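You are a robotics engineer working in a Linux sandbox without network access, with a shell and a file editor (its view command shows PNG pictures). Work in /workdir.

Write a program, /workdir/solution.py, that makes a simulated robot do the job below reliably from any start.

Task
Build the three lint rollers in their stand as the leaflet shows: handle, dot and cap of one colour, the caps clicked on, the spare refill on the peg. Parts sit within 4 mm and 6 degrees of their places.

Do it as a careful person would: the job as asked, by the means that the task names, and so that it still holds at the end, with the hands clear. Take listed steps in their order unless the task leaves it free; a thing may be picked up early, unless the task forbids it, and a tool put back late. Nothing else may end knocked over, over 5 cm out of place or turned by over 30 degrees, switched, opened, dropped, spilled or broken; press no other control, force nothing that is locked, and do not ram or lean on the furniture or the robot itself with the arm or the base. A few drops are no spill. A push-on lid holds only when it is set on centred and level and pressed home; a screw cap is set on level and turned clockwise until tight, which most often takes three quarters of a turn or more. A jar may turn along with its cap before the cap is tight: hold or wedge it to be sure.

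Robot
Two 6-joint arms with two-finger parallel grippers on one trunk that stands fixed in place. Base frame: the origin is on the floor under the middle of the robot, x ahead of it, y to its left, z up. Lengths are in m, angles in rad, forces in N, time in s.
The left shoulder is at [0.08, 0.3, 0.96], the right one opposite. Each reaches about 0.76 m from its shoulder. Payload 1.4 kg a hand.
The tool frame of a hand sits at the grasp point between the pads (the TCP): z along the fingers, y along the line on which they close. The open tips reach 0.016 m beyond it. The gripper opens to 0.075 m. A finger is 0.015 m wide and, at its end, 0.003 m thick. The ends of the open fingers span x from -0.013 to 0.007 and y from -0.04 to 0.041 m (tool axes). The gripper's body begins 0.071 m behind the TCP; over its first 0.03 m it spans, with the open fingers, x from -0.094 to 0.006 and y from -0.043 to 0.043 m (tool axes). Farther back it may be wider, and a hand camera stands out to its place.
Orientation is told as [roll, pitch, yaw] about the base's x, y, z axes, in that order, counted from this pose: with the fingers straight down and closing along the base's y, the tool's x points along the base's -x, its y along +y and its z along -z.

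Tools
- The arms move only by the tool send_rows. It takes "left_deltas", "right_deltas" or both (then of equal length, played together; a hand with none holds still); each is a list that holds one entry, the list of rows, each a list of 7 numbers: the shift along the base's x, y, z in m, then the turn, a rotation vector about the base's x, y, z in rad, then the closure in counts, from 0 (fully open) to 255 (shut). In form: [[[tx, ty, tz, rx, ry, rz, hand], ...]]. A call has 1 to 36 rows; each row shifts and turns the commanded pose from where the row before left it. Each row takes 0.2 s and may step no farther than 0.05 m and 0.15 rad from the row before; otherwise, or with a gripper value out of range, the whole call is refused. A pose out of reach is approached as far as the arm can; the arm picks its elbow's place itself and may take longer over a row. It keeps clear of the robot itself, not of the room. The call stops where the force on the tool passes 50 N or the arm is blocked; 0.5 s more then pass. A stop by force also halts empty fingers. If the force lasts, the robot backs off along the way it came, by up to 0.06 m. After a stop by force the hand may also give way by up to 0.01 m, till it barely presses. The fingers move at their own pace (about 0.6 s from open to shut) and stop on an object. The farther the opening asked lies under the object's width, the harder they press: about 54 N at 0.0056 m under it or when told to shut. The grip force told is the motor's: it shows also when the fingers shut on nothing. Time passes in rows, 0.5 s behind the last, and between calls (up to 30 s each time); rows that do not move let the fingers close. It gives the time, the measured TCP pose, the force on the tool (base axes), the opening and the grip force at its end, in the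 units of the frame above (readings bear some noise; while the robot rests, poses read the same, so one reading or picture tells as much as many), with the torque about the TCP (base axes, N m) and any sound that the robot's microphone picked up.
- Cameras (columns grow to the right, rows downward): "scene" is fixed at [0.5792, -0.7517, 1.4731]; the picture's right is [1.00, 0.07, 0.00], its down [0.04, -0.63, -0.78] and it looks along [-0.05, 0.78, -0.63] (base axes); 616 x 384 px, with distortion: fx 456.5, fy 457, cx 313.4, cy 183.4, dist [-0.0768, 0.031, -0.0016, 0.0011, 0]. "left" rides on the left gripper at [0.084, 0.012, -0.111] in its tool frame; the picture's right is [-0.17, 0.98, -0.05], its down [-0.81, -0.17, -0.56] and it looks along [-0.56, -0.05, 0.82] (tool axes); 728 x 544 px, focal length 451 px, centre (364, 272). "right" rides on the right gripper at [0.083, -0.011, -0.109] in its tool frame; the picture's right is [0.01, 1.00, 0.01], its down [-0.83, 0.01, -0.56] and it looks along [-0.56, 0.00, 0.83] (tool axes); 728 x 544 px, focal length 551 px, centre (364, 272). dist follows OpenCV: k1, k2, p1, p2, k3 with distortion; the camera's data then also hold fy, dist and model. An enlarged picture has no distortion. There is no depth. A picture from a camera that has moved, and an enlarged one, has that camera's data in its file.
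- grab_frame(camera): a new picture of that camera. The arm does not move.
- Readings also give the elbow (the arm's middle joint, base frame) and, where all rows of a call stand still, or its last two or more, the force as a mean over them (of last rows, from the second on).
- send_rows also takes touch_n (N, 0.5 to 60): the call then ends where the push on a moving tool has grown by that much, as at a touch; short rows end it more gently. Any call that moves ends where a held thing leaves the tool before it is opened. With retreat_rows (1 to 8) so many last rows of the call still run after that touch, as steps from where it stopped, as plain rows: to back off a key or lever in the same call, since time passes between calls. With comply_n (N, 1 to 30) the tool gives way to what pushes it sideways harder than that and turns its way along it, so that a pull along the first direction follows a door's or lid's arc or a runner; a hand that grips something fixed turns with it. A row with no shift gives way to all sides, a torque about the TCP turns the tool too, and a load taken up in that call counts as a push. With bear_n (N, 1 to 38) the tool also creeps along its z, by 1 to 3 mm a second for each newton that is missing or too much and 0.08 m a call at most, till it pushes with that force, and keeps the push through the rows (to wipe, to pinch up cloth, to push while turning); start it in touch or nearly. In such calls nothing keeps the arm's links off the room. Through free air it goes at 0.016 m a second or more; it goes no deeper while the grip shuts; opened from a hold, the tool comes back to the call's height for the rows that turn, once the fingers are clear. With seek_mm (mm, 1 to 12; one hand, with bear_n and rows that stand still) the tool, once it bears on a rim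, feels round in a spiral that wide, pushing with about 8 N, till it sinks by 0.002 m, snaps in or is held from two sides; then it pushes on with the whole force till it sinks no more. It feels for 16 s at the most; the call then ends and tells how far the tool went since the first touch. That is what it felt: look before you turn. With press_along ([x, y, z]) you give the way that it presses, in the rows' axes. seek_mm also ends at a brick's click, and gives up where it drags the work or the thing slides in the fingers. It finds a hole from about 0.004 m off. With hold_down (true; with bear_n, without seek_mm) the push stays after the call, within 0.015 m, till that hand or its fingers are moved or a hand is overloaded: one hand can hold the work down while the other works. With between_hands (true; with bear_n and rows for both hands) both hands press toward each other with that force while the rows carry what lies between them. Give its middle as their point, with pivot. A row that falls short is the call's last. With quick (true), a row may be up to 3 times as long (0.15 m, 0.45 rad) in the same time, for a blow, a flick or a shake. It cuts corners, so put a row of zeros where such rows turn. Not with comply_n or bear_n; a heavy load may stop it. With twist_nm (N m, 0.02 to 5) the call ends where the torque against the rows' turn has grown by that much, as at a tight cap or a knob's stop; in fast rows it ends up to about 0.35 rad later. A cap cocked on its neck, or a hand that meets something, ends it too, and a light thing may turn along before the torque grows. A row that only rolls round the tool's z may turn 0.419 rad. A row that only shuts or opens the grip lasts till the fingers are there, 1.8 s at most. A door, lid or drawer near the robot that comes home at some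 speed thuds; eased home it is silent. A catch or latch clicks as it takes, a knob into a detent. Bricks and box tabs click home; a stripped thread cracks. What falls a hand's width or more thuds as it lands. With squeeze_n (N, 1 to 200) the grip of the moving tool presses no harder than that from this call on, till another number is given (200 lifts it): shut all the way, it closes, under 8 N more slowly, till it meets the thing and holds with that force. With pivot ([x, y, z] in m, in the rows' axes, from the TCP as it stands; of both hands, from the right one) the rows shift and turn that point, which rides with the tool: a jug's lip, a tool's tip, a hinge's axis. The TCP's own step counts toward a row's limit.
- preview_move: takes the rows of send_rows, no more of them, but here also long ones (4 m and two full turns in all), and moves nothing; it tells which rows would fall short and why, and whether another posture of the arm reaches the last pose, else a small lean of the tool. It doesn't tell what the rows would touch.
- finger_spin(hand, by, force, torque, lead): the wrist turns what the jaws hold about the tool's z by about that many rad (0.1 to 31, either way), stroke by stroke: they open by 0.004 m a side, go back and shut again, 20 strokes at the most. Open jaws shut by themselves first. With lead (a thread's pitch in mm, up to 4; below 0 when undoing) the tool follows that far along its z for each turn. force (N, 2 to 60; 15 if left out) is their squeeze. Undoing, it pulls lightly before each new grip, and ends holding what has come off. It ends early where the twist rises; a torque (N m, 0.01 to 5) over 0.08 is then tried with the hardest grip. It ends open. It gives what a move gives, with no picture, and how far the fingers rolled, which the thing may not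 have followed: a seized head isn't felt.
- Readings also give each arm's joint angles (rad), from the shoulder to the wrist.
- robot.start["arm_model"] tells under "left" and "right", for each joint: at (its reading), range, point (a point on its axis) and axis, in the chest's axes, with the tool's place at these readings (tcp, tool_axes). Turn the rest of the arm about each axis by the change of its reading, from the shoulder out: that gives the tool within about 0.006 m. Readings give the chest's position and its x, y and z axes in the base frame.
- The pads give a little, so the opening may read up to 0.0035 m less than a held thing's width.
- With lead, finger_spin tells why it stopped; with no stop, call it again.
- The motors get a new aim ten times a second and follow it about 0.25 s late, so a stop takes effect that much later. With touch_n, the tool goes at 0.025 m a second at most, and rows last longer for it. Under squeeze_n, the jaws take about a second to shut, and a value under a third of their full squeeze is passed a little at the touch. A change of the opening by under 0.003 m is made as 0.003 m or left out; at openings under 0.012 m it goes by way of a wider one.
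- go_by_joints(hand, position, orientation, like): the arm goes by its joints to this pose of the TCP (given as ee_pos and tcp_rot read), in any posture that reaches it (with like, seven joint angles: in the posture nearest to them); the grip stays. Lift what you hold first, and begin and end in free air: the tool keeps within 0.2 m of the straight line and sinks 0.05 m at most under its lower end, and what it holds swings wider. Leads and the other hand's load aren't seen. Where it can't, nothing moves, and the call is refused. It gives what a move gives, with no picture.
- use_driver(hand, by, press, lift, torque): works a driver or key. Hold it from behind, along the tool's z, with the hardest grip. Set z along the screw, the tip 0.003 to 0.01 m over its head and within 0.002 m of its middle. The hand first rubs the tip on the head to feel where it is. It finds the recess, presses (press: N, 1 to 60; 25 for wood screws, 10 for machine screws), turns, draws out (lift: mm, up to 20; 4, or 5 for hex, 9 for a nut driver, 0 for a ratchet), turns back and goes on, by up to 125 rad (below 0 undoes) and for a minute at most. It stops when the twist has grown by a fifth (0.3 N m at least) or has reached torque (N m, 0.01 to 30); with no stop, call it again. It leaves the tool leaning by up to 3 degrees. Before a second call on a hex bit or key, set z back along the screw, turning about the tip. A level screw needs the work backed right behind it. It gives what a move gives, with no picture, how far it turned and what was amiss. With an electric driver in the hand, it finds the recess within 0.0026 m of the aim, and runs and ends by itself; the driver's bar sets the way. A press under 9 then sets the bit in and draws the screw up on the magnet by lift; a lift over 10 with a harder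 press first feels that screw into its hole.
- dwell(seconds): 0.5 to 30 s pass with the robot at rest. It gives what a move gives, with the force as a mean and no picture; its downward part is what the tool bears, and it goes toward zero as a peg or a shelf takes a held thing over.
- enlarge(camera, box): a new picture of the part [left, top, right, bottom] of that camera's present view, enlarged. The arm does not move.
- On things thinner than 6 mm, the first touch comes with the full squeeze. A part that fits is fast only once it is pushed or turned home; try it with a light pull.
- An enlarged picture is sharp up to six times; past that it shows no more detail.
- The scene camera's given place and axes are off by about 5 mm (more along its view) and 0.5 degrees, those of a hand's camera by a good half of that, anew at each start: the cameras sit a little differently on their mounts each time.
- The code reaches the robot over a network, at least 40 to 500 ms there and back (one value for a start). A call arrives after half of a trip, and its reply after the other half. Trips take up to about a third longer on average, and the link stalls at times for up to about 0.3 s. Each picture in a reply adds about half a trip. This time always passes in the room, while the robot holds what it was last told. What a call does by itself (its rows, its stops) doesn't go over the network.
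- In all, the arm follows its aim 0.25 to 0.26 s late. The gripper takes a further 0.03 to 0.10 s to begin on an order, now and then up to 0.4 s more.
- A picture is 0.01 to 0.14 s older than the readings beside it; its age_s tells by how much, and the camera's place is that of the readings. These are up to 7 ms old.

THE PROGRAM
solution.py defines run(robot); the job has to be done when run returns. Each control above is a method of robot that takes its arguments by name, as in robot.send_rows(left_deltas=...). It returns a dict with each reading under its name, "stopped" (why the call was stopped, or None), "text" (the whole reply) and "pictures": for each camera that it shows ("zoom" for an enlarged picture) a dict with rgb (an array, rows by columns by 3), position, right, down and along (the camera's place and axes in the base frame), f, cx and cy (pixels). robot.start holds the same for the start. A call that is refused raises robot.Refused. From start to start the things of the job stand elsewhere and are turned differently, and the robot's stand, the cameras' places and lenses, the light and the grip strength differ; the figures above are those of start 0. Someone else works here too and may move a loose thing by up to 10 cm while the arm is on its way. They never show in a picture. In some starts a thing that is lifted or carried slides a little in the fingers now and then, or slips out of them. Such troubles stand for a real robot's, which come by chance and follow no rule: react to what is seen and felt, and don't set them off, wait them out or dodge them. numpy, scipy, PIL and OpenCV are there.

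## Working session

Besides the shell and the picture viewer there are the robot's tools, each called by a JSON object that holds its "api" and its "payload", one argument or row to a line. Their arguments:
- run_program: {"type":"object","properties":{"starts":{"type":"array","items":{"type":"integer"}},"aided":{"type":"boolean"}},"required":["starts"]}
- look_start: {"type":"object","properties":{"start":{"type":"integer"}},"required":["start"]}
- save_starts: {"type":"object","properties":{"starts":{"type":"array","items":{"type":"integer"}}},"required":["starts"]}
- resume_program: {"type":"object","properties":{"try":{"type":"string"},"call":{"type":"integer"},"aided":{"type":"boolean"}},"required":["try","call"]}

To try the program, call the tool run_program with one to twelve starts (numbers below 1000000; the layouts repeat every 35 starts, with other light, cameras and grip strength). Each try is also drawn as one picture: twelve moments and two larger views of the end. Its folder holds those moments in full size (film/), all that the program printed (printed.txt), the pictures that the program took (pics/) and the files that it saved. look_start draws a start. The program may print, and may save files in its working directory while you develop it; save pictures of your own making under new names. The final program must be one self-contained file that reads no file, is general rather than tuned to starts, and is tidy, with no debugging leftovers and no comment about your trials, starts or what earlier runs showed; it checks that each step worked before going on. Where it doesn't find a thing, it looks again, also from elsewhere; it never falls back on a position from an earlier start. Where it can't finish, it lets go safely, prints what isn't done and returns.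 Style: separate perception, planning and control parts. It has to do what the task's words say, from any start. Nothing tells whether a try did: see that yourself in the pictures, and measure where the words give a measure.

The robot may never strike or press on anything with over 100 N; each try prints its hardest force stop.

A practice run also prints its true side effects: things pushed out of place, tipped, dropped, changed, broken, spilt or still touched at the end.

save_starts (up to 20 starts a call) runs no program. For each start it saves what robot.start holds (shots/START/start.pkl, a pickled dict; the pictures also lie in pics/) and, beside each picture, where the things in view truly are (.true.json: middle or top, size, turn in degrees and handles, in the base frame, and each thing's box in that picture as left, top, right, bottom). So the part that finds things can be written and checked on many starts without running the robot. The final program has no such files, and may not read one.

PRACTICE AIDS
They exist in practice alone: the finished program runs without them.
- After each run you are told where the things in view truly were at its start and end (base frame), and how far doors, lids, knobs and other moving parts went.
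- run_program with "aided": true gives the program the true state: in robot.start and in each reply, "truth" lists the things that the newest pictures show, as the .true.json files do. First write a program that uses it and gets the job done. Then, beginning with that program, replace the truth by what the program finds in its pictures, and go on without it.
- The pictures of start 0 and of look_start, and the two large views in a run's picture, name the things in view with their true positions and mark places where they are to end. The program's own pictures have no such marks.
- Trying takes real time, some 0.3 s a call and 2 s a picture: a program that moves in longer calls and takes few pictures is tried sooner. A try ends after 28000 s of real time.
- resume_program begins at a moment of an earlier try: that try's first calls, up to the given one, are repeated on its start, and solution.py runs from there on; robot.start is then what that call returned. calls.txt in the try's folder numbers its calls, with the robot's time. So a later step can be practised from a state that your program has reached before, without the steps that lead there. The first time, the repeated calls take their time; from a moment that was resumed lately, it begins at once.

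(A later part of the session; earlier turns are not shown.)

```bash
cd /workdir; cat dev/src/c_vision.py
```

```text
# ======================================================================================================
# Perception: pictures
# ======================================================================================================

def sample(image, pixels):
    return cv2.remap(image, pixels.astype(np.float32), None, cv2.INTER_LINEAR, borderMode=cv2.BORDER_CONSTANT)


class Picture:
    """An undistorted picture, with the camera's and the arms' places when it was taken."""

    def __init__(self, world, camera, data):
        self.camera, self.rgb = camera, np.asarray(data["rgb"], np.uint8)
        self.focal, self.centre = data["f"], np.array([data["cx"], data["cy"]]) - 0.5
        if data.get("dist") is not None:
            lens, ideal = (np.array([[self.focal, 0, self.centre[0]], [0, focal, self.centre[1]], [0, 0, 1]])
                           for focal in (data.get("fy", self.focal), self.focal))
            self.rgb = cv2.undistort(self.rgb, lens, np.array(data["dist"]), None, ideal)
        self.size = np.array(self.rgb.shape[1::-1])
        self.logs = np.log(cv2.GaussianBlur(self.rgb.astype(np.float32), (0, 0), 0.7) + 25)
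        self.fields = {}
        self.locate(world)

    def locate(self, world):
        self.pose = world.camera(self.camera)
        self.eye = self.pose[:3, 3]
        self.hands = [(arm.tool(), arm.opening) for arm in world.arms.values()]
        self.balls = np.concatenate([arm.balls(arm.joints, hand_balls(0, arm.bracket)[2 * len(FINGER_BALLS):])
                                     for side, arm in world.arms.items() if side != self.camera])

    def project(self, points):
        """Pixels, depths, and whether each point is in the picture."""
        seen = local(self.pose, points)
        depth = np.maximum(seen[..., 2], 1e-3)
        pixels = self.focal * seen[..., :2] / depth[..., None] + self.centre
        return pixels, depth, (depth > 0.03) & np.all((pixels > 4) & (pixels < self.size - 5), axis=-1)

    def rays(self, pixels):
        return np.c_[(pixels - self.centre) / self.focal, np.ones(len(pixels))] @ self.pose[:3, :3].T

    def robot_hides(self, points):
        rays, centres = points - self.eye, self.balls[:, :3] - self.eye
        along = (unit(rays) @ centres.T).clip(0, length(rays)[:, None])
        hidden = (length(centres - along[..., None] * unit(rays)[:, None]) < self.balls[:, 3] + 0.003).any(axis=1)
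        for tool, opening in self.hands:
            hidden |= hand_hides(local(tool, self.eye), local(tool, points), opening, 0.002)
        return hidden

    def edge_match(self, pixels, normals, level):
        """From 1 for a clear edge across each normal to -1 for one along it, with 2 ** level pixels of blur."""
        if level not in self.fields:
            image = self.logs - 0.6 * self.logs.mean(axis=2, keepdims=True)
            for _ in range(level):
                image = cv2.pyrDown(image)
            gx, gy = cv2.Scharr(image, -1, 1, 0) / 32, cv2.Scharr(image, -1, 0, 1) / 32
            xx, yy, xy = ((a * b).sum(axis=2) for a, b in ((gx, gx), (gy, gy), (gx, gy)))
            self.fields[level] = np.dstack([xx - yy, 2 * xy]) / (xx + yy + 0.018 ** 2)[..., None]
        found, (nx, ny) = sample(self.fields[level], pixels / 2 ** level), np.moveaxis(normals, -1, 0)
        return found[..., 0] * (nx * nx - ny * ny) + found[..., 1] * 2 * nx * ny

    def nearest_edges(self, pixels, normals, reach):
        """Offset and contrast of the likeliest edge along each normal."""
        steps = np.arange(-np.ceil(reach) - 2, np.ceil(reach) + 2.1, 0.5)
        line = pixels[:, None] + steps[:, None] * normals[:, None]
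        colours = np.mean([np.exp(sample(self.logs, line + k * normals[:, None, ::-1] * [-1, 1]))
                           for k in (-1.5, 0, 1.5)], axis=0)
        change = colours[:, 2:] - colours[:, :-2]
        change = length(change - 0.5 * change.mean(axis=2, keepdims=True))
        before, middle, after = change[:, :-2], change[:, 1:-1], change[:, 2:]
        contrast = np.where((middle >= before) & (middle > after), middle / colours[:, 2:-2].mean(axis=2), 0)
        offsets = steps[2:-2] + (0.25 * (before - after) / np.minimum(before - 2 * middle + after, -1e-6)).clip(-1, 1)
        best = np.arange(len(pixels)), (contrast / (contrast + 0.06) * np.exp(-(offsets / reach) ** 2)).argmax(axis=1)
        return offsets[best], contrast[best]


class Outline:
    """The lines that a shape at some place makes in a picture.

    They move with eight numbers: the shape's twist, a change of its scale and a swelling in pixels.
    """

    def __init__(self, picture, shape, place, scale, screens=None, spacing=5):
        eye = local(place, picture.eye) / scale
        step = max(0.0015, spacing * length(eye) / picture.focal)
        points, tangents, normals = np.concatenate([surface.contour(eye, step) for surface in shape.surfaces], axis=1)
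        keep = ~np.any([surface.hides(eye, points + 2e-4 * normals) for surface in shape.surfaces], axis=0)
        levers, tangents, normals = (vectors[keep] @ place[:3, :3].T for vectors in (points * scale, tangents, normals))
        pixels, depths, keep = picture.project(place[:3, 3] + levers)
        if screens is None:
            keep[:] = True
        else:
            points = place[:3, 3] + levers + 5e-4 * normals
            keep &= ~picture.robot_hides(points)
            for other, frame in screens:
                for surface in other.surfaces:
                    keep &= ~surface.hides(local(frame, picture.eye) / scale, local(frame, points) / scale)
        self.share = keep.mean()
        self.levers, self.pixels = levers[keep], pixels[keep]
        axes = picture.pose[:3, :3].T
        flow = (picture.focal * axes[:2] - (self.pixels - picture.centre)[..., None] * axes[2]) / depths[keep, None, None]
        across = unit(np.einsum("nij,nj->ni", flow, tangents[keep]))[:, ::-1] * [1, -1]
        self.normals = across * np.where(np.einsum("ni,nij,nj->n", across, flow, normals[keep]) < 0, -1, 1)[:, None]
        self.is_rim = abs(np.sum(normals[keep] * unit(picture.eye - place[:3, 3] - self.levers), axis=1)) < 0.2
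        self.motion = np.dstack([flow, np.cross(self.levers[:, None], flow),
                                 np.einsum("nij,nj->ni", flow, self.levers / scale), self.normals])
        self.slopes = np.einsum("ni,nij->nj", self.normals, self.motion)

    def __len__(self):
        return len(self.pixels)


@dataclass
class Sighting:
    """A fitted outline as a measurement of its eight numbers (see World.update)."""
    information: np.ndarray
    pull: np.ndarray
    quality: float  # the part of the outline that lies on edges
    share: float  # the part of the outline that is in view
    colour: np.ndarray

    def posterior(self, covariance):
        covariance = np.linalg.solve(np.eye(8) + covariance @ self.information, covariance)
        return covariance @ self.pull, covariance

    def blurred(self, noise):
        factor = np.linalg.inv(np.eye(8) + self.information @ noise)
        return replace(self, information=factor @ self.information, pull=factor @ self.pull)

    def evidence(self, covariance):
        return (self.pull @ self.posterior(covariance)[0]
                - np.linalg.slogdet(np.eye(8) + covariance @ self.information)[1]) / 2


def coarse_fit(picture, outline, covariance):
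    """The likeliest move of the outline, by random search from blurred to sharp edges."""
    random, pick = np.random.default_rng(0), slice(None, None, 1 + len(outline) // 90)
    pixels, normals, motion = outline.pixels[pick], outline.normals[pick], outline.motion[pick]
    metric, precision = outline.slopes.T @ outline.slopes / len(outline), np.linalg.inv(covariance)
    top = int(np.clip(np.log2(np.sqrt(np.trace(metric @ covariance))) - 0.5, 1, 3))
    moves, proposal = np.zeros((1, 8)), 1.5 * covariance
    for level in [top, *range(top, 0, -1), 1, 0]:
        steps = random.normal(size=(1500 if len(moves) == 1 else 400, 8)) @ np.linalg.cholesky(proposal).T
        moves = np.r_[moves, np.resize(moves, steps.shape) + steps * random.uniform(0.2, 1, (len(steps), 1))]
        match = picture.edge_match(pixels + np.tensordot(moves, motion, (1, 2)), normals, level).mean(axis=1)
        moves = moves[np.argsort(0.004 * np.sum(moves @ precision * moves, axis=1) - match)[:20]]
        proposal = np.linalg.inv(3 * precision + metric / (0.5 * 2 ** level) ** 2)
    return moves[0]


MODEL_NOISE = np.diag(np.r_[spread(0.2, 0.15), 0.004, 0.4] ** 2)


def fit(picture, shape, place, scale, covariance, screens):
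    """Fits the shape near this place. None if too little of it would be in view."""
    covariance = covariance + MODEL_NOISE
    outline = Outline(picture, shape, place, scale, screens)
    if len(outline) < 14 or outline.share < 0.15:
        return None
    move = coarse_fit(picture, outline, covariance)
    for reach in (4, 2.5, 1.5):
        outline = Outline(picture, shape, nudged(place, move[:6]), scale + move[6], screens)
        if len(outline) < 14:
            return None
        pixels = outline.pixels + move[7] * outline.normals
        offsets, contrast = picture.nearest_edges(pixels, outline.normals, reach)
        match = picture.edge_match((pixels + offsets[:, None] * outline.normals)[None], outline.normals, 0)[0]
        targets = offsets + outline.slopes @ move
        for tolerance in reach * np.array([0.7, 0.5, 0.35, 0.35]):
            near = 1 / (1 + ((targets - outline.slopes @ move) / tolerance) ** 2) ** 2
            weights = near * (match > 0) * contrast ** 2 / (contrast ** 2 + 0.04 ** 2) / 0.5 ** 2
            information, pull = outline.slopes.T * weights @ outline.slopes, outline.slopes.T * weights @ targets
            move = np.linalg.solve(np.linalg.inv(covariance) + information, pull)
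    quality = np.mean((abs(targets - outline.slopes @ move) < 1) & (match > 0.15))
    inner = (pixels - 2.2 * outline.normals)[outline.is_rim if outline.is_rim.sum() > 5 else slice(None)]
    colour = np.median(sample(picture.rgb, inner[None])[0], axis=0)
    return Sighting(information, pull, quality, outline.share, colour).blurred(MODEL_NOISE)


def screens_for(world, picture, place, shape, without=None):
    """The shapes and places of the bodies that may hide some of this one."""
    screens, towards = [], place[:3, 3] - picture.eye
    for body in world.present():
        frame = world.place(body)
        other = frame[:3, 3] - picture.eye
        span = 1.2 * (shape.reach / length(towards) + body.shape.reach / length(other))
        if body is not without and angle_between(towards, other) < span:
            screens.append((body.shape, frame))
    return screens


def tint_of(colours):
    """The colour without its brightness."""
    logs = np.log(np.asarray(colours, np.float32) + 25)
    return logs - logs.mean(axis=-1, keepdims=True)


def may_be(kind, colours):
    """Whether a part of this kind can have these colours, under any light."""
    strength, brightness = length(tint_of(colours)), np.mean(colours, axis=-1)
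    if kind in ("handle", "cap"):
        return strength > 0.14
    return (strength < 0.32) & (brightness > 50 if kind == "refill" else brightness < 140)


def slack_of(body):
    """How far a body may have shifted unnoticed."""
    if body.kind == "stand":
        return spread((3, 3, 0.3), (0.1, 0.1, 1))
    return spread(4, 5) if isinstance(body.carrier, Arm) else spread(2, 2)


def observe(world, picture):
    """Corrects the world by all that the picture shows, and returns the bodies that were seen."""
    seen = []
    for body in world.present():
        place = world.place(body)
        pixel, depth, _ = picture.project(place[:3, 3])
        if np.any(abs(pixel - picture.size / 2) > picture.size / 2 + picture.focal * body.shape.reach / depth):
            continue
        matrix = np.zeros((8, len(world.covariance)))
        matrix[:6] = world.sensitivity(body, place[:3, 3]) - world.sensitivity(picture.camera, place[:3, 3])
        matrix[6, world.scale_slot] = 1
        unmoved, slack = matrix @ world.covariance @ matrix.T, matrix[:, body.slots] * slack_of(body)
        moved = unmoved + slack @ slack.T
        sighting = fit(picture, body.shape, place, world.scale, moved, screens_for(world, picture, place, body.shape, body))
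        if sighting is None:
            continue
        if sighting.quality < 0.6 or not may_be(body.kind, sighting.colour):
            body.misses += sighting.share > 0.5
            continue
        if sighting.evidence(moved) > sighting.evidence(unmoved) + 2:
            world.loosen(body.slots, slack_of(body))
        world.update(matrix, sighting.information, sighting.pull)
        picture.locate(world)
        body.misses, body.tint = 0, body.tint + tint_of(sighting.colour)
        seen.append(body)
    return seen


def coloured_spots(picture):
    """Pixel and largest width of each small, strongly coloured oval."""
    spots = []
    strength = length(picture.logs - picture.logs.mean(axis=2, keepdims=True))
    for threshold in (0.6, 0.45, 0.33, 0.24, 0.17):
        for contour in cv2.findContours(np.uint8(strength > threshold), cv2.RETR_LIST, cv2.CHAIN_APPROX_NONE)[0]:
            area = -cv2.contourArea(contour, oriented=True)
            if 30 < area < 3000:
                centre, widths, _ = cv2.fitEllipse(contour)
                is_new = all(length(np.subtract(centre, spot[:2])) > 5 for spot in spots)
                if is_new and area > 0.9 * np.pi / 4 * widths[0] * widths[1] and min(widths) > 0.3 * max(widths):
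                    spots.append((*centre, max(widths)))
    return np.reshape(spots, (-1, 3))


def find_stand(world, picture):
    """The stand's pose as this picture alone tells it, from three evenly spaced dots in a row."""
    spots = coloured_spots(picture)
    rays = picture.rays(spots[:, :2])
    depths = 1 / np.maximum(-rays[:, 2], 0.1)
    points, widths = rays * depths[:, None], spots[:, 2] / picture.focal * depths
    best, shape, dots = (0.65, None), SHAPES["stand"], DOTS * MM * world.scale
    for first, last in itertools.permutations(range(len(spots)), 2):
        row, middle = points[first] - points[last], (points[first] + points[last]) / 2
        size = length(dots[0] - dots[2]) / length(row)
        between = length(points - middle).argmin()
        if size * length(points[between] - middle) < 0.005 and np.all(abs(size * widths[[first, between, last]] - 0.015) < 0.004):
            place = pose(picture.eye + size * middle, np.c_[np.cross(unit(row), Z), unit(row), Z]) @ pose(-dots[1])
            sighting = fit(picture, shape, place, world.scale, np.diag(np.r_[spread(3, 4), 0.01, 0] ** 2), [])
            if sighting and sighting.quality > best[0]:
                best = sighting.quality, place
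    return best[1]


def sight_stand(world, picture):
    """Brings the estimate near enough to the stand in this picture for its outline to be fitted."""
    place = find_stand(world, picture)
    if place is None:
        return False
    if world.stand is None:
        world.stand, world.board = world.add("stand", place, spread(60, (0.05, 0.05, 10))), place
    elif world.stand.misses and not world.searching:
        world.stand.pose = pose([*place[:2, 3], world.stand.pose[2, 3]], place[:3, :3])
        world.loosen(world.stand.slots, spread((20, 20, 0), (0, 0, 5)))
    for dot in DOTS[::2]:
        found, expected = transform(place, dot[None] * MM * world.scale)[0], world.on_stand(dot)
        across = aligned(picture.pose, unit(found - picture.eye))[:3, :2].T
        matrix = (world.sensitivity(world.stand, expected) - world.sensitivity(picture.camera, expected))[:3]
        found = transform(world.camera(picture.camera) @ invert(picture.pose), found[None])[0]
        world.assume(across @ matrix, across @ (found - expected), 0.003)
    picture.locate(world)
    return True


def resting_ways(world, kind, fallen):
    """The axes and the height of the middle with which a part rests as it was set out, or when it has fallen."""
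    shape = SHAPES[kind]
    if kind == "handle":
        yaws, tilt, height = (range(0, 360, 6), 82, 22.8 * MM) if fallen else (range(-15, 16, 5), 90, 24.5 * MM)
    elif not fallen:
        yaws, tilt, height = [0], 0, shape.top
    else:
        yaws, tilt, height = ([0], 180, shape.top) if kind == "cap" else (range(0, 180, 10), 90, shape.radius)
    return [world.board[:3, :3] @ rotation(yaw * DEG * Z) @ rotation(tilt * DEG * Y) for yaw in yaws], height * world.scale


def candidates(world, pictures, kind, fallen):
    """Places on the table where the part's outline best meets edges in all the pictures."""
    shape, (ways, height) = SHAPES[kind], resting_ways(world, kind, fallen)
    step = 0.004 if len(ways) == 1 else 0.006
    cells = np.mgrid[-0.042:0.042:step, -0.042:0.042:step, 0:1].reshape(3, -1).T
    scored = []
    for tile in np.mgrid[-0.22:0.3:0.084, -0.52:0.5:0.084, 0:1].reshape(3, -1).T:
        centres = transform(world.board, tile + cells)
        centres[:, 2] = world.support_height(centres) + height
        views, votes = [], 0
        for picture in pictures:
            pixels, _, shown = picture.project(centres)
            if shown.any():
                shown &= ~picture.robot_hides(centres)
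                views.append((picture, shown))
                votes += shown * (may_be(kind, sample(picture.rgb, pixels[None])[0]) - 0.3)
        chosen = np.flatnonzero(votes > 0)
        for axes in ways if len(chosen) else ():
            total, weight = np.zeros(len(chosen)), 1.5
            for picture, shown in views:
                if shown[chosen].any():
                    outline = Outline(picture, shape, pose(centres[chosen].mean(axis=0), axes), world.scale, spacing=8)
                    pixels, _, inside = picture.project(centres[chosen, None] + outline.levers)
                    total += shown[chosen] * (inside * picture.edge_match(pixels, outline.normals, 2)).mean(axis=1)
                    weight += shown[chosen] * inside.mean(axis=1)
            scored += [(score, centre, axes) for score, centre in zip(total / weight, centres[chosen]) if score > 0.1]
    places = []
    for _, centre, axes in sorted(scored, key=lambda entry: -entry[0])[:3000]:
        if len(places) < 16 and all(length(place[:3, 3] - centre) > 0.018 for place in places):
            places.append(pose(centre, axes))
    return places


def confirm(world, pictures, kind, place):
    """Fits a candidate to all the pictures. Gives its place and tint, or None if they do not show such a part."""
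    shape, camera_doubt = SHAPES[kind], np.diag(np.r_[spread(1.2, 0.3), 0.005, 0] ** 2)
    screens = {picture: screens_for(world, picture, place, shape) for picture in pictures}
    shares = {picture: Outline(picture, shape, place, world.scale, screens[picture]).share for picture in pictures}
    covariance, votes, tints = np.diag(np.r_[spread((5, 5, 3), 6), 0, 0] ** 2), 0, []
    for picture in sorted(pictures, key=shares.get, reverse=True)[:7]:
        sighting = fit(picture, shape, place, world.scale, covariance + camera_doubt, screens[picture])
        if sighting and sighting.quality > 0.7 and may_be(kind, sighting.colour):
            move, covariance = sighting.blurred(camera_doubt).posterior(covariance)
            place, votes = nudged(place, move[:6]), votes + sighting.share
            tints.append(tint_of(sighting.colour))
        elif sighting:
            votes -= sighting.share * (0.7 if sighting.quality < 0.55 else 0.2)
        if votes < -1.5:
            break
    return (place, np.sum(tints, axis=0)) if votes > 1.2 else None


def is_taken(world, kind, place):
    """Whether a known body is in the way of a part at this place."""
    axis = transform(place, np.outer(np.linspace(-0.7, 0.7, 9) * SHAPES[kind].top, Z))
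    for body in world.present():
        points = local(world.place(body), axis)[:, None] / world.scale
        x, y, bottom, top, radius = body.shape.hull.T
        near = np.hypot(points[..., 0] - x, points[..., 1] - y) < radius + SHAPES[kind].hull[:, 4].min() / 2
        if (near & (points[..., 2] > bottom) & (points[..., 2] < top)).any():
            return True
    return False


KIT = {"refill": 4, "drum": 3, "handle": 3, "cap": 3}


def missing_kinds(world):
    return [kind for kind, count in KIT.items() if len(world.present(kind)) < count]


def find_parts(world, pictures):
    """Adds the missing parts that the pictures show."""
    for fallen in (False, True):
        pending = [(kind, place) for kind in missing_kinds(world) for place in candidates(world, pictures, kind, fallen)]
        for kind, place in 2 * pending:  # a part may pass only when it is known what hides some of it
            if kind in missing_kinds(world) and not is_taken(world, kind, place):
                found = confirm(world, pictures, kind, place)
                if found and not is_taken(world, kind, found[0]):
                    world.add(kind, found[0], spread(1.5, 1)).tint = found[1]


def dot_tints(world, pictures):
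    """The tints of the stand's three dots."""
    dots = np.array([world.on_stand(dot) for dot in DOTS])
    total = 0
    for picture in pictures:
        pixels, _, shown = picture.project(dots)
        total += (shown & ~picture.robot_hides(dots))[:, None] * tint_of(sample(picture.rgb, pixels[None])[0])
    return unit(total)


def parts_by_dot(world, kind, tints):
    """Shares out the known parts of a kind among the dots so that the colours agree best."""
    parts = world.present(kind)
    dots = max(itertools.permutations(range(len(tints)), len(parts)),
               key=lambda order: sum(unit(part.tint) @ tints[dot] for part, dot in zip(parts, order)))
    return dict(zip(dots, parts))
```

```bash
cd /workdir; cat dev/src/d_planning.py
```

```text
# ======================================================================================================
# Planning
# ======================================================================================================

FAR = 0.03  # clearances beyond this do not matter


class Solids:
    """Things to keep clear of. Each is a box with rounded upright edges and a padding."""

    def __init__(self):
        self.items = []

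    def add(self, frame, half, radius=0.0, padding=0.0):
        extent = abs(frame[:3, :3]) @ (half + radius * (X + Y)) + padding + FAR
        self.items.append((frame, half, radius, padding, frame[:3, 3] - extent, frame[:3, 3] + extent))

    def add_box(self, frame, low, high):
        self.add(frame @ pose(np.add(low, high) / 2), np.subtract(high, low) / 2)

    def add_hull(self, frame, hull):
        for x, y, bottom, top, radius in hull:
            self.add(frame @ pose((x, y, (bottom + top) / 2)), (top - bottom) / 2 * Z, radius)
        return self

    def add_balls(self, balls):
        for ball in balls:
            self.add(pose(ball[:3]), np.zeros(3), padding=ball[3])
        return self

    def clearance(self, balls):
        """The least gap for each set of balls."""
        flat = np.ascontiguousarray(balls.reshape(-1, 4).T)
        gaps = np.full(flat.shape[1], FAR)
        lows, highs = flat[:3] - flat[3], flat[:3] + flat[3]
        lowest, highest = lows.min(axis=1, initial=np.inf), highs.max(axis=1, initial=-np.inf)
        for frame, half, radius, padding, low, high in self.items:
            if (highest < low).any() or (lowest > high).any():
                continue
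            near = np.flatnonzero(((highs > low[:, None]) & (lows < high[:, None])).all(axis=0))
            if len(near):
                out = abs(local(frame, flat[:3, near].T)) - half
                side = length(np.maximum(out[:, :2], 0)) + np.minimum(out[:, :2].max(axis=1), 0) - radius
                gap = np.hypot(side.clip(0), out[:, 2].clip(0)) + np.maximum(side, out[:, 2]).clip(None, 0)
                gaps[near] = np.minimum(gaps[near], gap - padding - flat[3, near])
        return gaps.reshape(balls.shape[:-1]).min(axis=-1)


# In the board's frame: the handles' rests, and zones round the board in which other things stand.
RESTS = [(-0.049 + along, 0.178 + 0.072 * k, half_width) for k in range(3)
         for along, half_width in ((-0.067, 0.019), (0.083, 0.012))]
KEEP_OUT = [((0.14, -0.07, 0), (0.6, 0.6, 0.1)), ((0.17, -0.07, 0), (0.6, 0.6, 0.35)), ((-0.06, 0.40, 0), (0.2, 0.7, 0.09)),
            ((0.21, -0.4, 0), (0.6, 0, 0.09)), ((-0.17, -0.7, 0), (0.2, -0.40, 0.04)), ((0.44, -1, 0), (0.6, 1, 1))]
TRUNK = [((-0.3, -0.45, 0), (0.2, 0.45, 0.89)), ((-0.3, -0.12, 0), (0.12, 0.12, 2))]


def surroundings(world, without=()):
    """Everything that is not in a hand."""
    solids = Solids()
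    for low, high in TRUNK:
        solids.add_box(np.eye(4), low, high)
    if world.stand is None:
        lowest = min(arm.tool()[2, 3] for arm in world.arms.values())
        solids.add_box(np.eye(4), (0, -2, 0), (2, 2, min(lowest, TRUNK[0][1][2] + 0.05) - 0.05))
        return solids
    frame, scale = world.board, world.scale
    solids.add_box(frame, (-1, -2, -0.5), (1, 2, 0.1 if world.searching else -BOARD_THICKNESS))
    solids.add_box(frame, (*BOARD[0] * scale, -0.1), (*BOARD[1] * scale, 0))
    plate = world.stand.shape.surfaces[0]
    solids.add(world.stand.pose @ pose(plate.centre * scale), plate.half * scale)
    for x, y, half_width in np.array(RESTS) * scale:
        solids.add_box(frame, (x - 0.005, y - half_width, 0), (x + 0.005, y + half_width, 0.026 * scale))
    for low, high in KEEP_OUT:
        solids.add_box(frame, low, high)
    for body in world.present():
        if body not in without and not isinstance(body.carrier, Arm):
            solids.add_hull(world.place(body), body.shape.hull * scale)
    return solids


def part_balls(hull):
    """Balls that cover a part's cylinders."""
    balls = []
    for _, _, bottom, top, radius in hull:
        if top - bottom > 6 * radius:
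            balls.append(np.linspace((0, 0, bottom + radius / 2, radius), (0, 0, top - radius / 2, radius), 7))
        else:
            around = rotation(np.outer(np.arange(8) * np.pi / 4, Z)) @ X * (radius - 0.003)
            for height in np.linspace(bottom + 0.002, top - 0.002, 1 + int((top - bottom) / 0.03 + 0.7)):
                balls.append(np.c_[around + height * Z, np.full(8, 0.004)])
    return np.concatenate(balls)


def occupied(world, arm, q, opening=None, loaded=True):
    """Balls that fill the arm, its hand and what it holds in these postures."""
    hand = hand_balls(arm.opening if opening is None else opening, arm.bracket)
    for body in world.carried(arm) if loaded else ():
        hand = np.r_[hand, move_balls(body.pose, part_balls(body.shape.hull * world.scale))]
    return arm.balls(q, hand)


def envelope(world, arm, q):
    """A few large balls that contain the same."""
    hand = [(-0.01, 0, -0.015, 0.05), (-0.045, 0, -0.075, 0.072), (-0.044, 0, -0.16, 0.05),
            (*arm.bracket[:3, 3], 0.04)]
    hand += [(*body.pose[:3, 3], body.shape.reach) for body in world.carried(arm)]
    return arm.balls(q, np.array(hand)).reshape(-1, 4)


def strain(arm, q):
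    """A cost that grows toward the joints' ends, the straight elbow and the wrist's singular posture."""
    kinematics = arm.kinematics
    low, high = kinematics.low + [0, 0, 0, 0, 0.15, 0], kinematics.high - [0, 0, 0.3, 0, 0.15, 0]
    low[2] = kinematics.straight + 0.25
    room = np.nan_to_num(np.minimum(q - low, high - q))
    return np.where(room.min(axis=-1) > 0.05, 2 * np.exp(-room.clip(0) / 0.12).sum(axis=-1), np.inf)


def tightness(clearance):
    """A cost that grows as a gap closes."""
    return np.where(clearance > -0.003, 6 * np.maximum(1 - clearance / 0.012, 0) ** 3, np.inf)


@dataclass
class Grip:
    """A way to hold a part, whichever way round its axis the hand comes."""
    tool: np.ndarray  # in the part's frame
    width: float
    cost: float = 0.0


GRIP_WIDTHS = {"handle": 7.3 * MM, "drum": 34.8 * MM, "refill": 45.2 * MM, "cap": 24 * MM}


def grips_for(kind, scale):
    """Each grip has the part's axis cross a point of the pads at some height and pitch."""
    grips = []
    for pitch in np.arange(-180, 180, 3 if kind in ("handle", "cap") else 6) * DEG:
        if kind == "handle":
            choices = [((-2, 0, 5), height, height / 80) for height in (15, 26, 42, 62)]
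        elif kind == "cap":
            above_disc = -2.0 + 4 * np.sin(pitch) + 6 * abs(np.cos(pitch))
            choices = [((0, 0, 12), above_disc, 0)] if np.sin(pitch) > 0.4 else []
        else:
            awkward = min((pitch - 0.6) ** 2, 1)
            choices = [((-2, 0, 4), height, awkward + (height < 20) / 4) for height in (32, 14, -14, -32)]
        for crossing, height, cost in choices:
            tool = pose(height * scale * MM * Z, hand_axes(0.0, pitch)) @ pose(-np.array(crossing) * MM)
            grips.append(Grip(tool, GRIP_WIDTHS[kind] * scale, cost))
    return grips


@dataclass
class Station:
    """A place where a part is taken or let go."""
    pose: np.ndarray
    height: float  # how far the hand has to rise to be free
    releases: tuple = (0.0,)  # heights at which the part may be let go
    either_end: bool = False
    pressed: bool = False
    in_air: bool = False


def resting_station(body, place, either_end=False):
    if abs(place[2, 2]) < 0.7:
        level = unit(np.cross(Z, place[:3, 2]))
        return Station(pose(place[:3, 3], np.c_[np.cross(level, place[:3, 2]), level, place[:3, 2]]), 0.06)
    return Station(place, min(0.035 + 1.6 * body.shape.top, 0.11), either_end=either_end)


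@dataclass(eq=False)
class Seat:
    """Where one part belongs. Lengths are in mm at the kit's nominal size."""
    name: str
    kind: str
    middle: np.ndarray  # of the seated part, in the frame of the stand or of its handle
    travel: float  # from the first touch till it is home
    dot: int = None  # whose colour the part has to have
    handle: "Seat" = None
    after: "Seat" = None
    part: Body = None
    done: bool = False

    def base(self, world):
        return self.handle.part if self.handle else world.stand

    def place(self, world):
        return world.place(self.base(world)) @ pose(self.middle * MM * world.scale)

    def station(self, world):
        if self.kind == "handle":
            return Station(self.place(world), 0.1, (0.002, 0.01))
        if self.kind == "cap":
            return Station(self.place(world), 0.035, pressed=True)
        releases = (0.002, 0.012, 0.025, 0.045) if self.handle else (0.002, 0.012, 0.025)
        return Station(self.place(world), (self.travel + 20) * MM * world.scale, releases, either_end=True)


def leaflet_steps():
    """The seats in the order in which the leaflet fills them."""
    handles, drums, refills, caps = [], [], [], []
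    for dot, where in enumerate(("left", "middle", "right")):
        handle = Seat(f"the {where} handle", "handle", SOCKETS[dot] + (PLATE_TOP + 100) * Z, SOCKET_TOP - PLATE_TOP, dot)
        handles.append(handle)
        drums.append(Seat(f"the {where} drum", "drum", (FLANGE_TOP + 48) * Z, 100 - FLANGE_TOP, None, handle, handle))
        refills.append(Seat(f"the {where} refill", "refill", (FLANGE_TOP + 48) * Z, 96, None, handle, drums[-1]))
        caps.append(Seat(f"the {where} cap", "cap", (107.7 - CAP_DEPTH) * Z, CAP_DEPTH, dot, handle, refills[-1]))
    spare = Seat("the spare refill", "refill", PEG + (PLATE_TOP + 48) * Z, PEG_TOP - PLATE_TOP)
    return handles + drums + refills + caps + [spare]


@dataclass
class Stroke:
    """How the hand comes down to a station and goes up again."""
    cost: float
    station: Station = None
    part: np.ndarray = None  # the station's pose, spun and turned over as the hand has the part
    up: np.ndarray = None
    release: float = 0.0
    opening: float = FULL_OPENING
    postures: np.ndarray = None  # from the lowest to the highest

    def part_at(self, place):
        """The part's planned pose, brought to a place that has been measured since."""
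        axis = place[:3, 2] * np.sign(place[:3, 2] @ self.part[:3, 2])
        return aligned(pose(place[:3, 3], self.part[:3, :3]), axis)


SPINS = pose(axes=rotation(np.outer(np.arange(0, 360, 7.5) * DEG, Z)))
FINGER_GAPS = {0.008: 0.0, 0.004: 2.5}  # between each open finger and the part, and the cost of each


def plan_strokes(world, arm, body, grips, station, solids):
    """For each grip, the best stroke at the station."""
    if not grips:
        return []
    parts = station.pose @ (np.r_[SPINS, END_OVER_END @ SPINS] if station.either_end else SPINS)
    tools = parts @ np.array([grip.tool for grip in grips])[:, None]
    ups = -tools[..., :3, 2] if station.in_air else unit(Z - tools[..., :3, 1] * tools[..., 2:3, 1])
    leans = (1 - ups[..., 2]) * (not station.in_air)
    levels = np.r_[station.releases, np.linspace(station.releases[-1], station.height, 4)[1:]]
    usable = (leans < 0.2) & np.isfinite(strain(arm, arm.solve(tools)))
    itself = Solids().add_hull(station.pose, body.shape.hull * world.scale)
    strokes = [Stroke(np.inf)] * len(grips)
    for index, (gap, gap_cost) in itertools.product(np.flatnonzero(usable.any(axis=1)), FINGER_GAPS.items()):
        if strokes[index].cost < gap_cost:
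            continue
        opening = grips[index].width + 2 * gap
        part, tool, up, lean = (values[usable[index]] for values in (parts, tools[index], ups[index], leans[index]))
        q = np.nan_to_num(arm.solve(shifted(tool[:, None], levels[:, None] * up[:, None])))
        balls = occupied(world, arm, q, opening, loaded=False)
        costs = gap_cost + strain(arm, q) + tightness(solids.clearance(balls))
        costs[itself.clearance(balls) < 0.0015] = np.inf
        costs = np.maximum.accumulate(costs[:, ::-1], axis=1)[:, ::-1][:, :len(station.releases)]
        costs += np.square(station.releases) / 0.025 ** 2
        costs += (10 * lean + 0.3 * (q[:, 0, 4] - np.pi / 2) ** 2 + 0.1 * q[:, 0, 5] ** 2)[:, None]
        if station.pressed:
            costs += 4 * length(tool[:, None, :2, 2]) ** 4
        best, release = np.unravel_index(costs.argmin(), costs.shape)
        if costs[best, release] < strokes[index].cost:
            strokes[index] = Stroke(costs[best, release], station, part[best], up[best], station.releases[release],
                                    opening, q[best])
    return strokes


@dataclass
class Carry:
    """One arm takes a part, unless it holds it already, and lets it go elsewhere."""
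    cost: float
    body: Body = None
    arm: Arm = None
    grip: Grip = None
    take: Stroke = None
    put: Stroke = None


def plan_takes(world, body, station, arms, solids):
    """All the ways to begin a carry at the station, or with the part in hand if there is no station."""
    if station is None:
        return [Carry(0.0, body, body.carrier, Grip(invert(body.pose), body.carrier.opening))]
    grips = grips_for(body.kind, world.scale)
    return [Carry(grip.cost + take.cost, body, arm, grip, take) for arm in arms
            for grip, take in zip(grips, plan_strokes(world, arm, body, grips, station, solids)) if take.cost < np.inf]


def plan_carry(world, body, takes, goal, solids):
    """The cheapest way to end one of these carries at the goal."""
    best = Carry(np.inf)
    for arm in world.arms.values():
        begun = [carry for carry in takes if carry.arm is arm and carry.cost < best.cost]
        for carry, put in zip(begun, plan_strokes(world, arm, body, [carry.grip for carry in begun], goal, solids)):
            if carry.cost + put.cost < best.cost:
                best = replace(carry, cost=carry.cost + put.cost, put=put)
    return best


def plan_takeover(world, body, station, goal, giver, posture):
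    solids = surroundings(world, [body]).add_balls(occupied(world, giver, posture, 0.03, loaded=False))
    takes = plan_takes(world, body, station, [world.arms[OTHER[giver.side]]], solids)
    return plan_carry(world, body, takes, goal, surroundings(world, [body]))


def between_arms(world):
    return np.mean([arm.kinematics.points[1] for arm in world.arms.values()], axis=0) + (0.35, 0, 0.09)


def free_spots(world, body, solids):
    """Stations on the board where the part can be stood, those between the arms first."""
    grid = np.mgrid[tuple(slice(low + 0.035, high - 0.035, 0.01) for low, high in BOARD.T * world.scale)]
    spots = transform(world.board, np.pad(grid.reshape(2, -1).T, ((0, 0), (0, 1))))
    spots[:, 2] = world.support_height(spots)
    ring = np.r_[rotation(np.outer(np.arange(12) * np.pi / 6, Z)) @ X * 0.04, [np.zeros(3)]] + 0.015 * Z
    spots = spots[solids.clearance(np.pad(spots[:, None] + ring, ((0, 0), (0, 0), (0, 1)))) > 0.011]
    while len(spots):
        spot = spots[length(spots - between_arms(world)).argmin()]
        spots = spots[length(spots - spot) > 0.07]
        yield resting_station(body, pose(spot + body.shape.top * world.scale * Z), body.kind != "cap")


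def passing_places(world):
    """Stations in the air where a part can go from hand to hand."""
    for tilt, ahead in itertools.product((0, 45, -45, 90, -90, 135, -135, 180), (0.05, 0.12)):
        yield Station(pose(between_arms(world) + ahead * X, rotation(tilt * DEG * X)), 0.06, in_air=True)


REGRIP_COST = 3.0
GOOD_ENOUGH = 5.5


def plan_route(world, body, goal, regrip=True, ignored=()):
    """The first carry of the cheapest way to the goal, straight or with one change of grip."""
    solids = surroundings(world, [body, *ignored])
    held = isinstance(body.carrier, Arm)
    source = None if held else resting_station(body, world.place(body))
    arms = [body.carrier] if held else world.arms.values()
    takes = plan_takes(world, body, source, arms, solids)
    best = plan_carry(world, body, takes, goal, solids)
    spots = free_spots(world, body, solids) if body.kind != "handle" else ()
    for station in itertools.chain(itertools.islice(spots, 10), passing_places(world)) if regrip else ():
        if best.cost < GOOD_ENOUGH:
            break
        first = plan_carry(world, body, takes, station, solids)
        first.cost += REGRIP_COST + station.in_air * (1 if body.kind == "handle" else 3)
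        if first.cost < best.cost:
            if station.in_air:
                first.cost += plan_takeover(world, body, station, goal, first.arm, first.put.postures[0]).cost
            else:
                retakes = plan_takes(world, body, station, world.arms.values(), solids)
                first.cost += plan_carry(world, body, retakes, goal, solids).cost
            best = min(best, first, key=lambda carry: carry.cost)
    return best


def plan_clearing(world, body, goal):
    """The route that the part would have but for its neighbours, and a carry that takes one of these away."""
    others = [other for other in world.carried(None) if other not in (body, world.stand)]
    route, best = plan_route(world, body, goal, ignored=others), Carry(np.inf)
    for other in others if route.arm else ():
        swept = occupied(world, route.arm, route.take.postures, route.take.opening)
        if Solids().add_hull(other.pose, other.shape.hull * world.scale).clearance(swept).min() < 0.005:
            solids = surroundings(world, [other])
            takes = plan_takes(world, other, resting_station(other, other.pose), world.arms.values(), solids)
            spots = [spot for spot in free_spots(world, other, solids) if length((spot.pose - body.pose)[:3, 3]) > 0.24]
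            best = min([best] + [plan_carry(world, other, takes, spot, solids) for spot in spots[:5]],
                       key=lambda carry: carry.cost)
    return route, best


def plan_next(world, parts, goal):
    """The carry to do next so that one of these parts gets to the goal."""
    best = min((plan_route(world, part, goal, regrip=False) for part in parts), key=lambda carry: carry.cost)
    if best.cost > GOOD_ENOUGH:
        best = min((plan_route(world, part, goal) for part in parts), key=lambda carry: carry.cost)
    for part in parts:
        if best.cost > GOOD_ENOUGH + REGRIP_COST and part.carrier is None:
            route, clearing = plan_clearing(world, part, goal)
            if route.cost + clearing.cost + 1 < best.cost:
                return clearing
    if best.arm is None:  # lying parts roll aside when a finger comes between them
        lying = [part for part in world.carried(None) if abs(part.pose[2, 2]) < 0.5]
        best = min((plan_route(world, part, goal, ignored=lying) for part in parts), key=lambda carry: carry.cost)
    return best


LEVERS = np.array([0.55, 0.55, 0.45, 0.28, 0.25, 0.15])  # how far each joint moves the hand per radian


def plan_path(world, arm, goal):
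    """Postures that lead to the goal. Trees grow at random from both ends till they meet; then detours are cut."""
    other = world.arms[OTHER[arm.side]]
    solids = surroundings(world).add_balls(occupied(world, other, other.joints) + [0, 0, 0, 0.008])
    ends = np.array([arm.joints, goal])
    gaps = solids.clearance(occupied(world, arm, ends))
    random = np.random.default_rng(0)

    def advance(a, b):
        """The farthest free posture on the way from a to b, and whether that is b."""
        q = np.linspace(a, b, 2 + int(length((b - a) * LEVERS) / 0.012))
        needed = (gaps - 0.3 * abs(gaps) - 0.002 + 0.1 * length((q[:, None] - ends) * LEVERS)).min(axis=1)
        blocked = np.flatnonzero(solids.clearance(occupied(world, arm, q)) < np.minimum(needed, 0.022))
        return (q[max(blocked[0] - 2, 0)], False) if len(blocked) else (b, True)

    def extend(tree, target):
        branch = min(tree, key=lambda path: length((path[-1] - target) * LEVERS))
        tip, reached = advance(branch[-1], target)
        tree.append(branch + [tip])
        return reached

    trees = [[[q]] for q in ends]
    met = extend(trees[0], goal)
    for turn in range(600):
        if met:
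            break
        root, share = ends[turn % 2], random.random() ** 2
        raised = shifted(arm.tool(root + share * (ends[1 - turn % 2] - root)), random.normal((-0.02, 0, 0.08), 0.04))
        target = arm.solve(raised) + random.normal(0, 0.4, 6) * turn / 600
        if np.isfinite(strain(arm, target)):
            extend(trees[turn % 2], target)
            met = extend(trees[1 - turn % 2], trees[turn % 2][-1][-1])
    if not met:
        return None
    nodes, path = trees[0][-1][1:] + trees[1][-1][::-1], [arm.joints]
    while nodes:
        farthest = next((k for k in reversed(range(len(nodes))) if advance(path[-1], nodes[k])[1]), 0)
        path, nodes = path + [nodes[farthest]], nodes[farthest + 1:]
    return path[1:]


def resting_posture(arm):
    """Drawn back and raised at the arm's own side."""
    return arm.solve(pose(arm.kinematics.points[1] + (0.27, 0, 0.13), hand_axes(0.0, 1.0)))


CLEAR_OF_FINGERS = 0.18  # how far from a picture's middle a target is best seen


def plan_view(world, arm, target, heading=None, elevation=0.8, distance=0.3, roll=0.0, reserved=()):
    """A posture whose camera sees the target freely, as nearly as can be from the wished direction."""
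    other = world.arms[OTHER[arm.side]]
    grid = np.meshgrid(np.arange(-120, 121, 12) * DEG, np.arange(10, 90, 10) * DEG, distance * np.array([0.75, 1, 1.3]),
                       (-0.12, 0, 0.2))
    headings, elevations, distances, nods = (values.ravel() for values in grid)
    eyes = target - distances[:, None] * hand_axes(headings, elevations)[..., 2]
    cameras = pose(eyes, hand_axes(headings, elevations + nods - CLEAR_OF_FINGERS) @ rotation((np.pi / 2 + roll) * Z))
    q = arm.solve(cameras @ invert(arm.mount))
    costs = (strain(arm, q) + 3 * (elevations - elevation) ** 2 + 6 * np.log(distances / distance) ** 2 + 8 * nods ** 2
             + 0.5 * length((q - arm.joints) * LEVERS))
    if heading is not None:
        costs += 2 * wrapped(headings - heading) ** 2
    order = np.argsort(costs)[:np.isfinite(costs).sum()]
    postures = np.array([other.joints, *reserved])
    free = surroundings(world).add_balls(envelope(world, other, postures)).clearance(occupied(world, arm, q[order]))
    sight = np.linspace(eyes[order], target + 0.04 * unit(eyes[order] - target), 25, axis=1)
    screens = surroundings(world).add_balls(occupied(world, other, postures[-1], loaded=False))
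    seen = screens.clearance(np.pad(sight, ((0, 0), (0, 0), (0, 1)))) > 0.008
    ranking = np.where(free > 0.025, costs[order] + 5 * ~seen, np.inf)
    return q[order[ranking.argmin()]] if np.isfinite(ranking).any() else None
```

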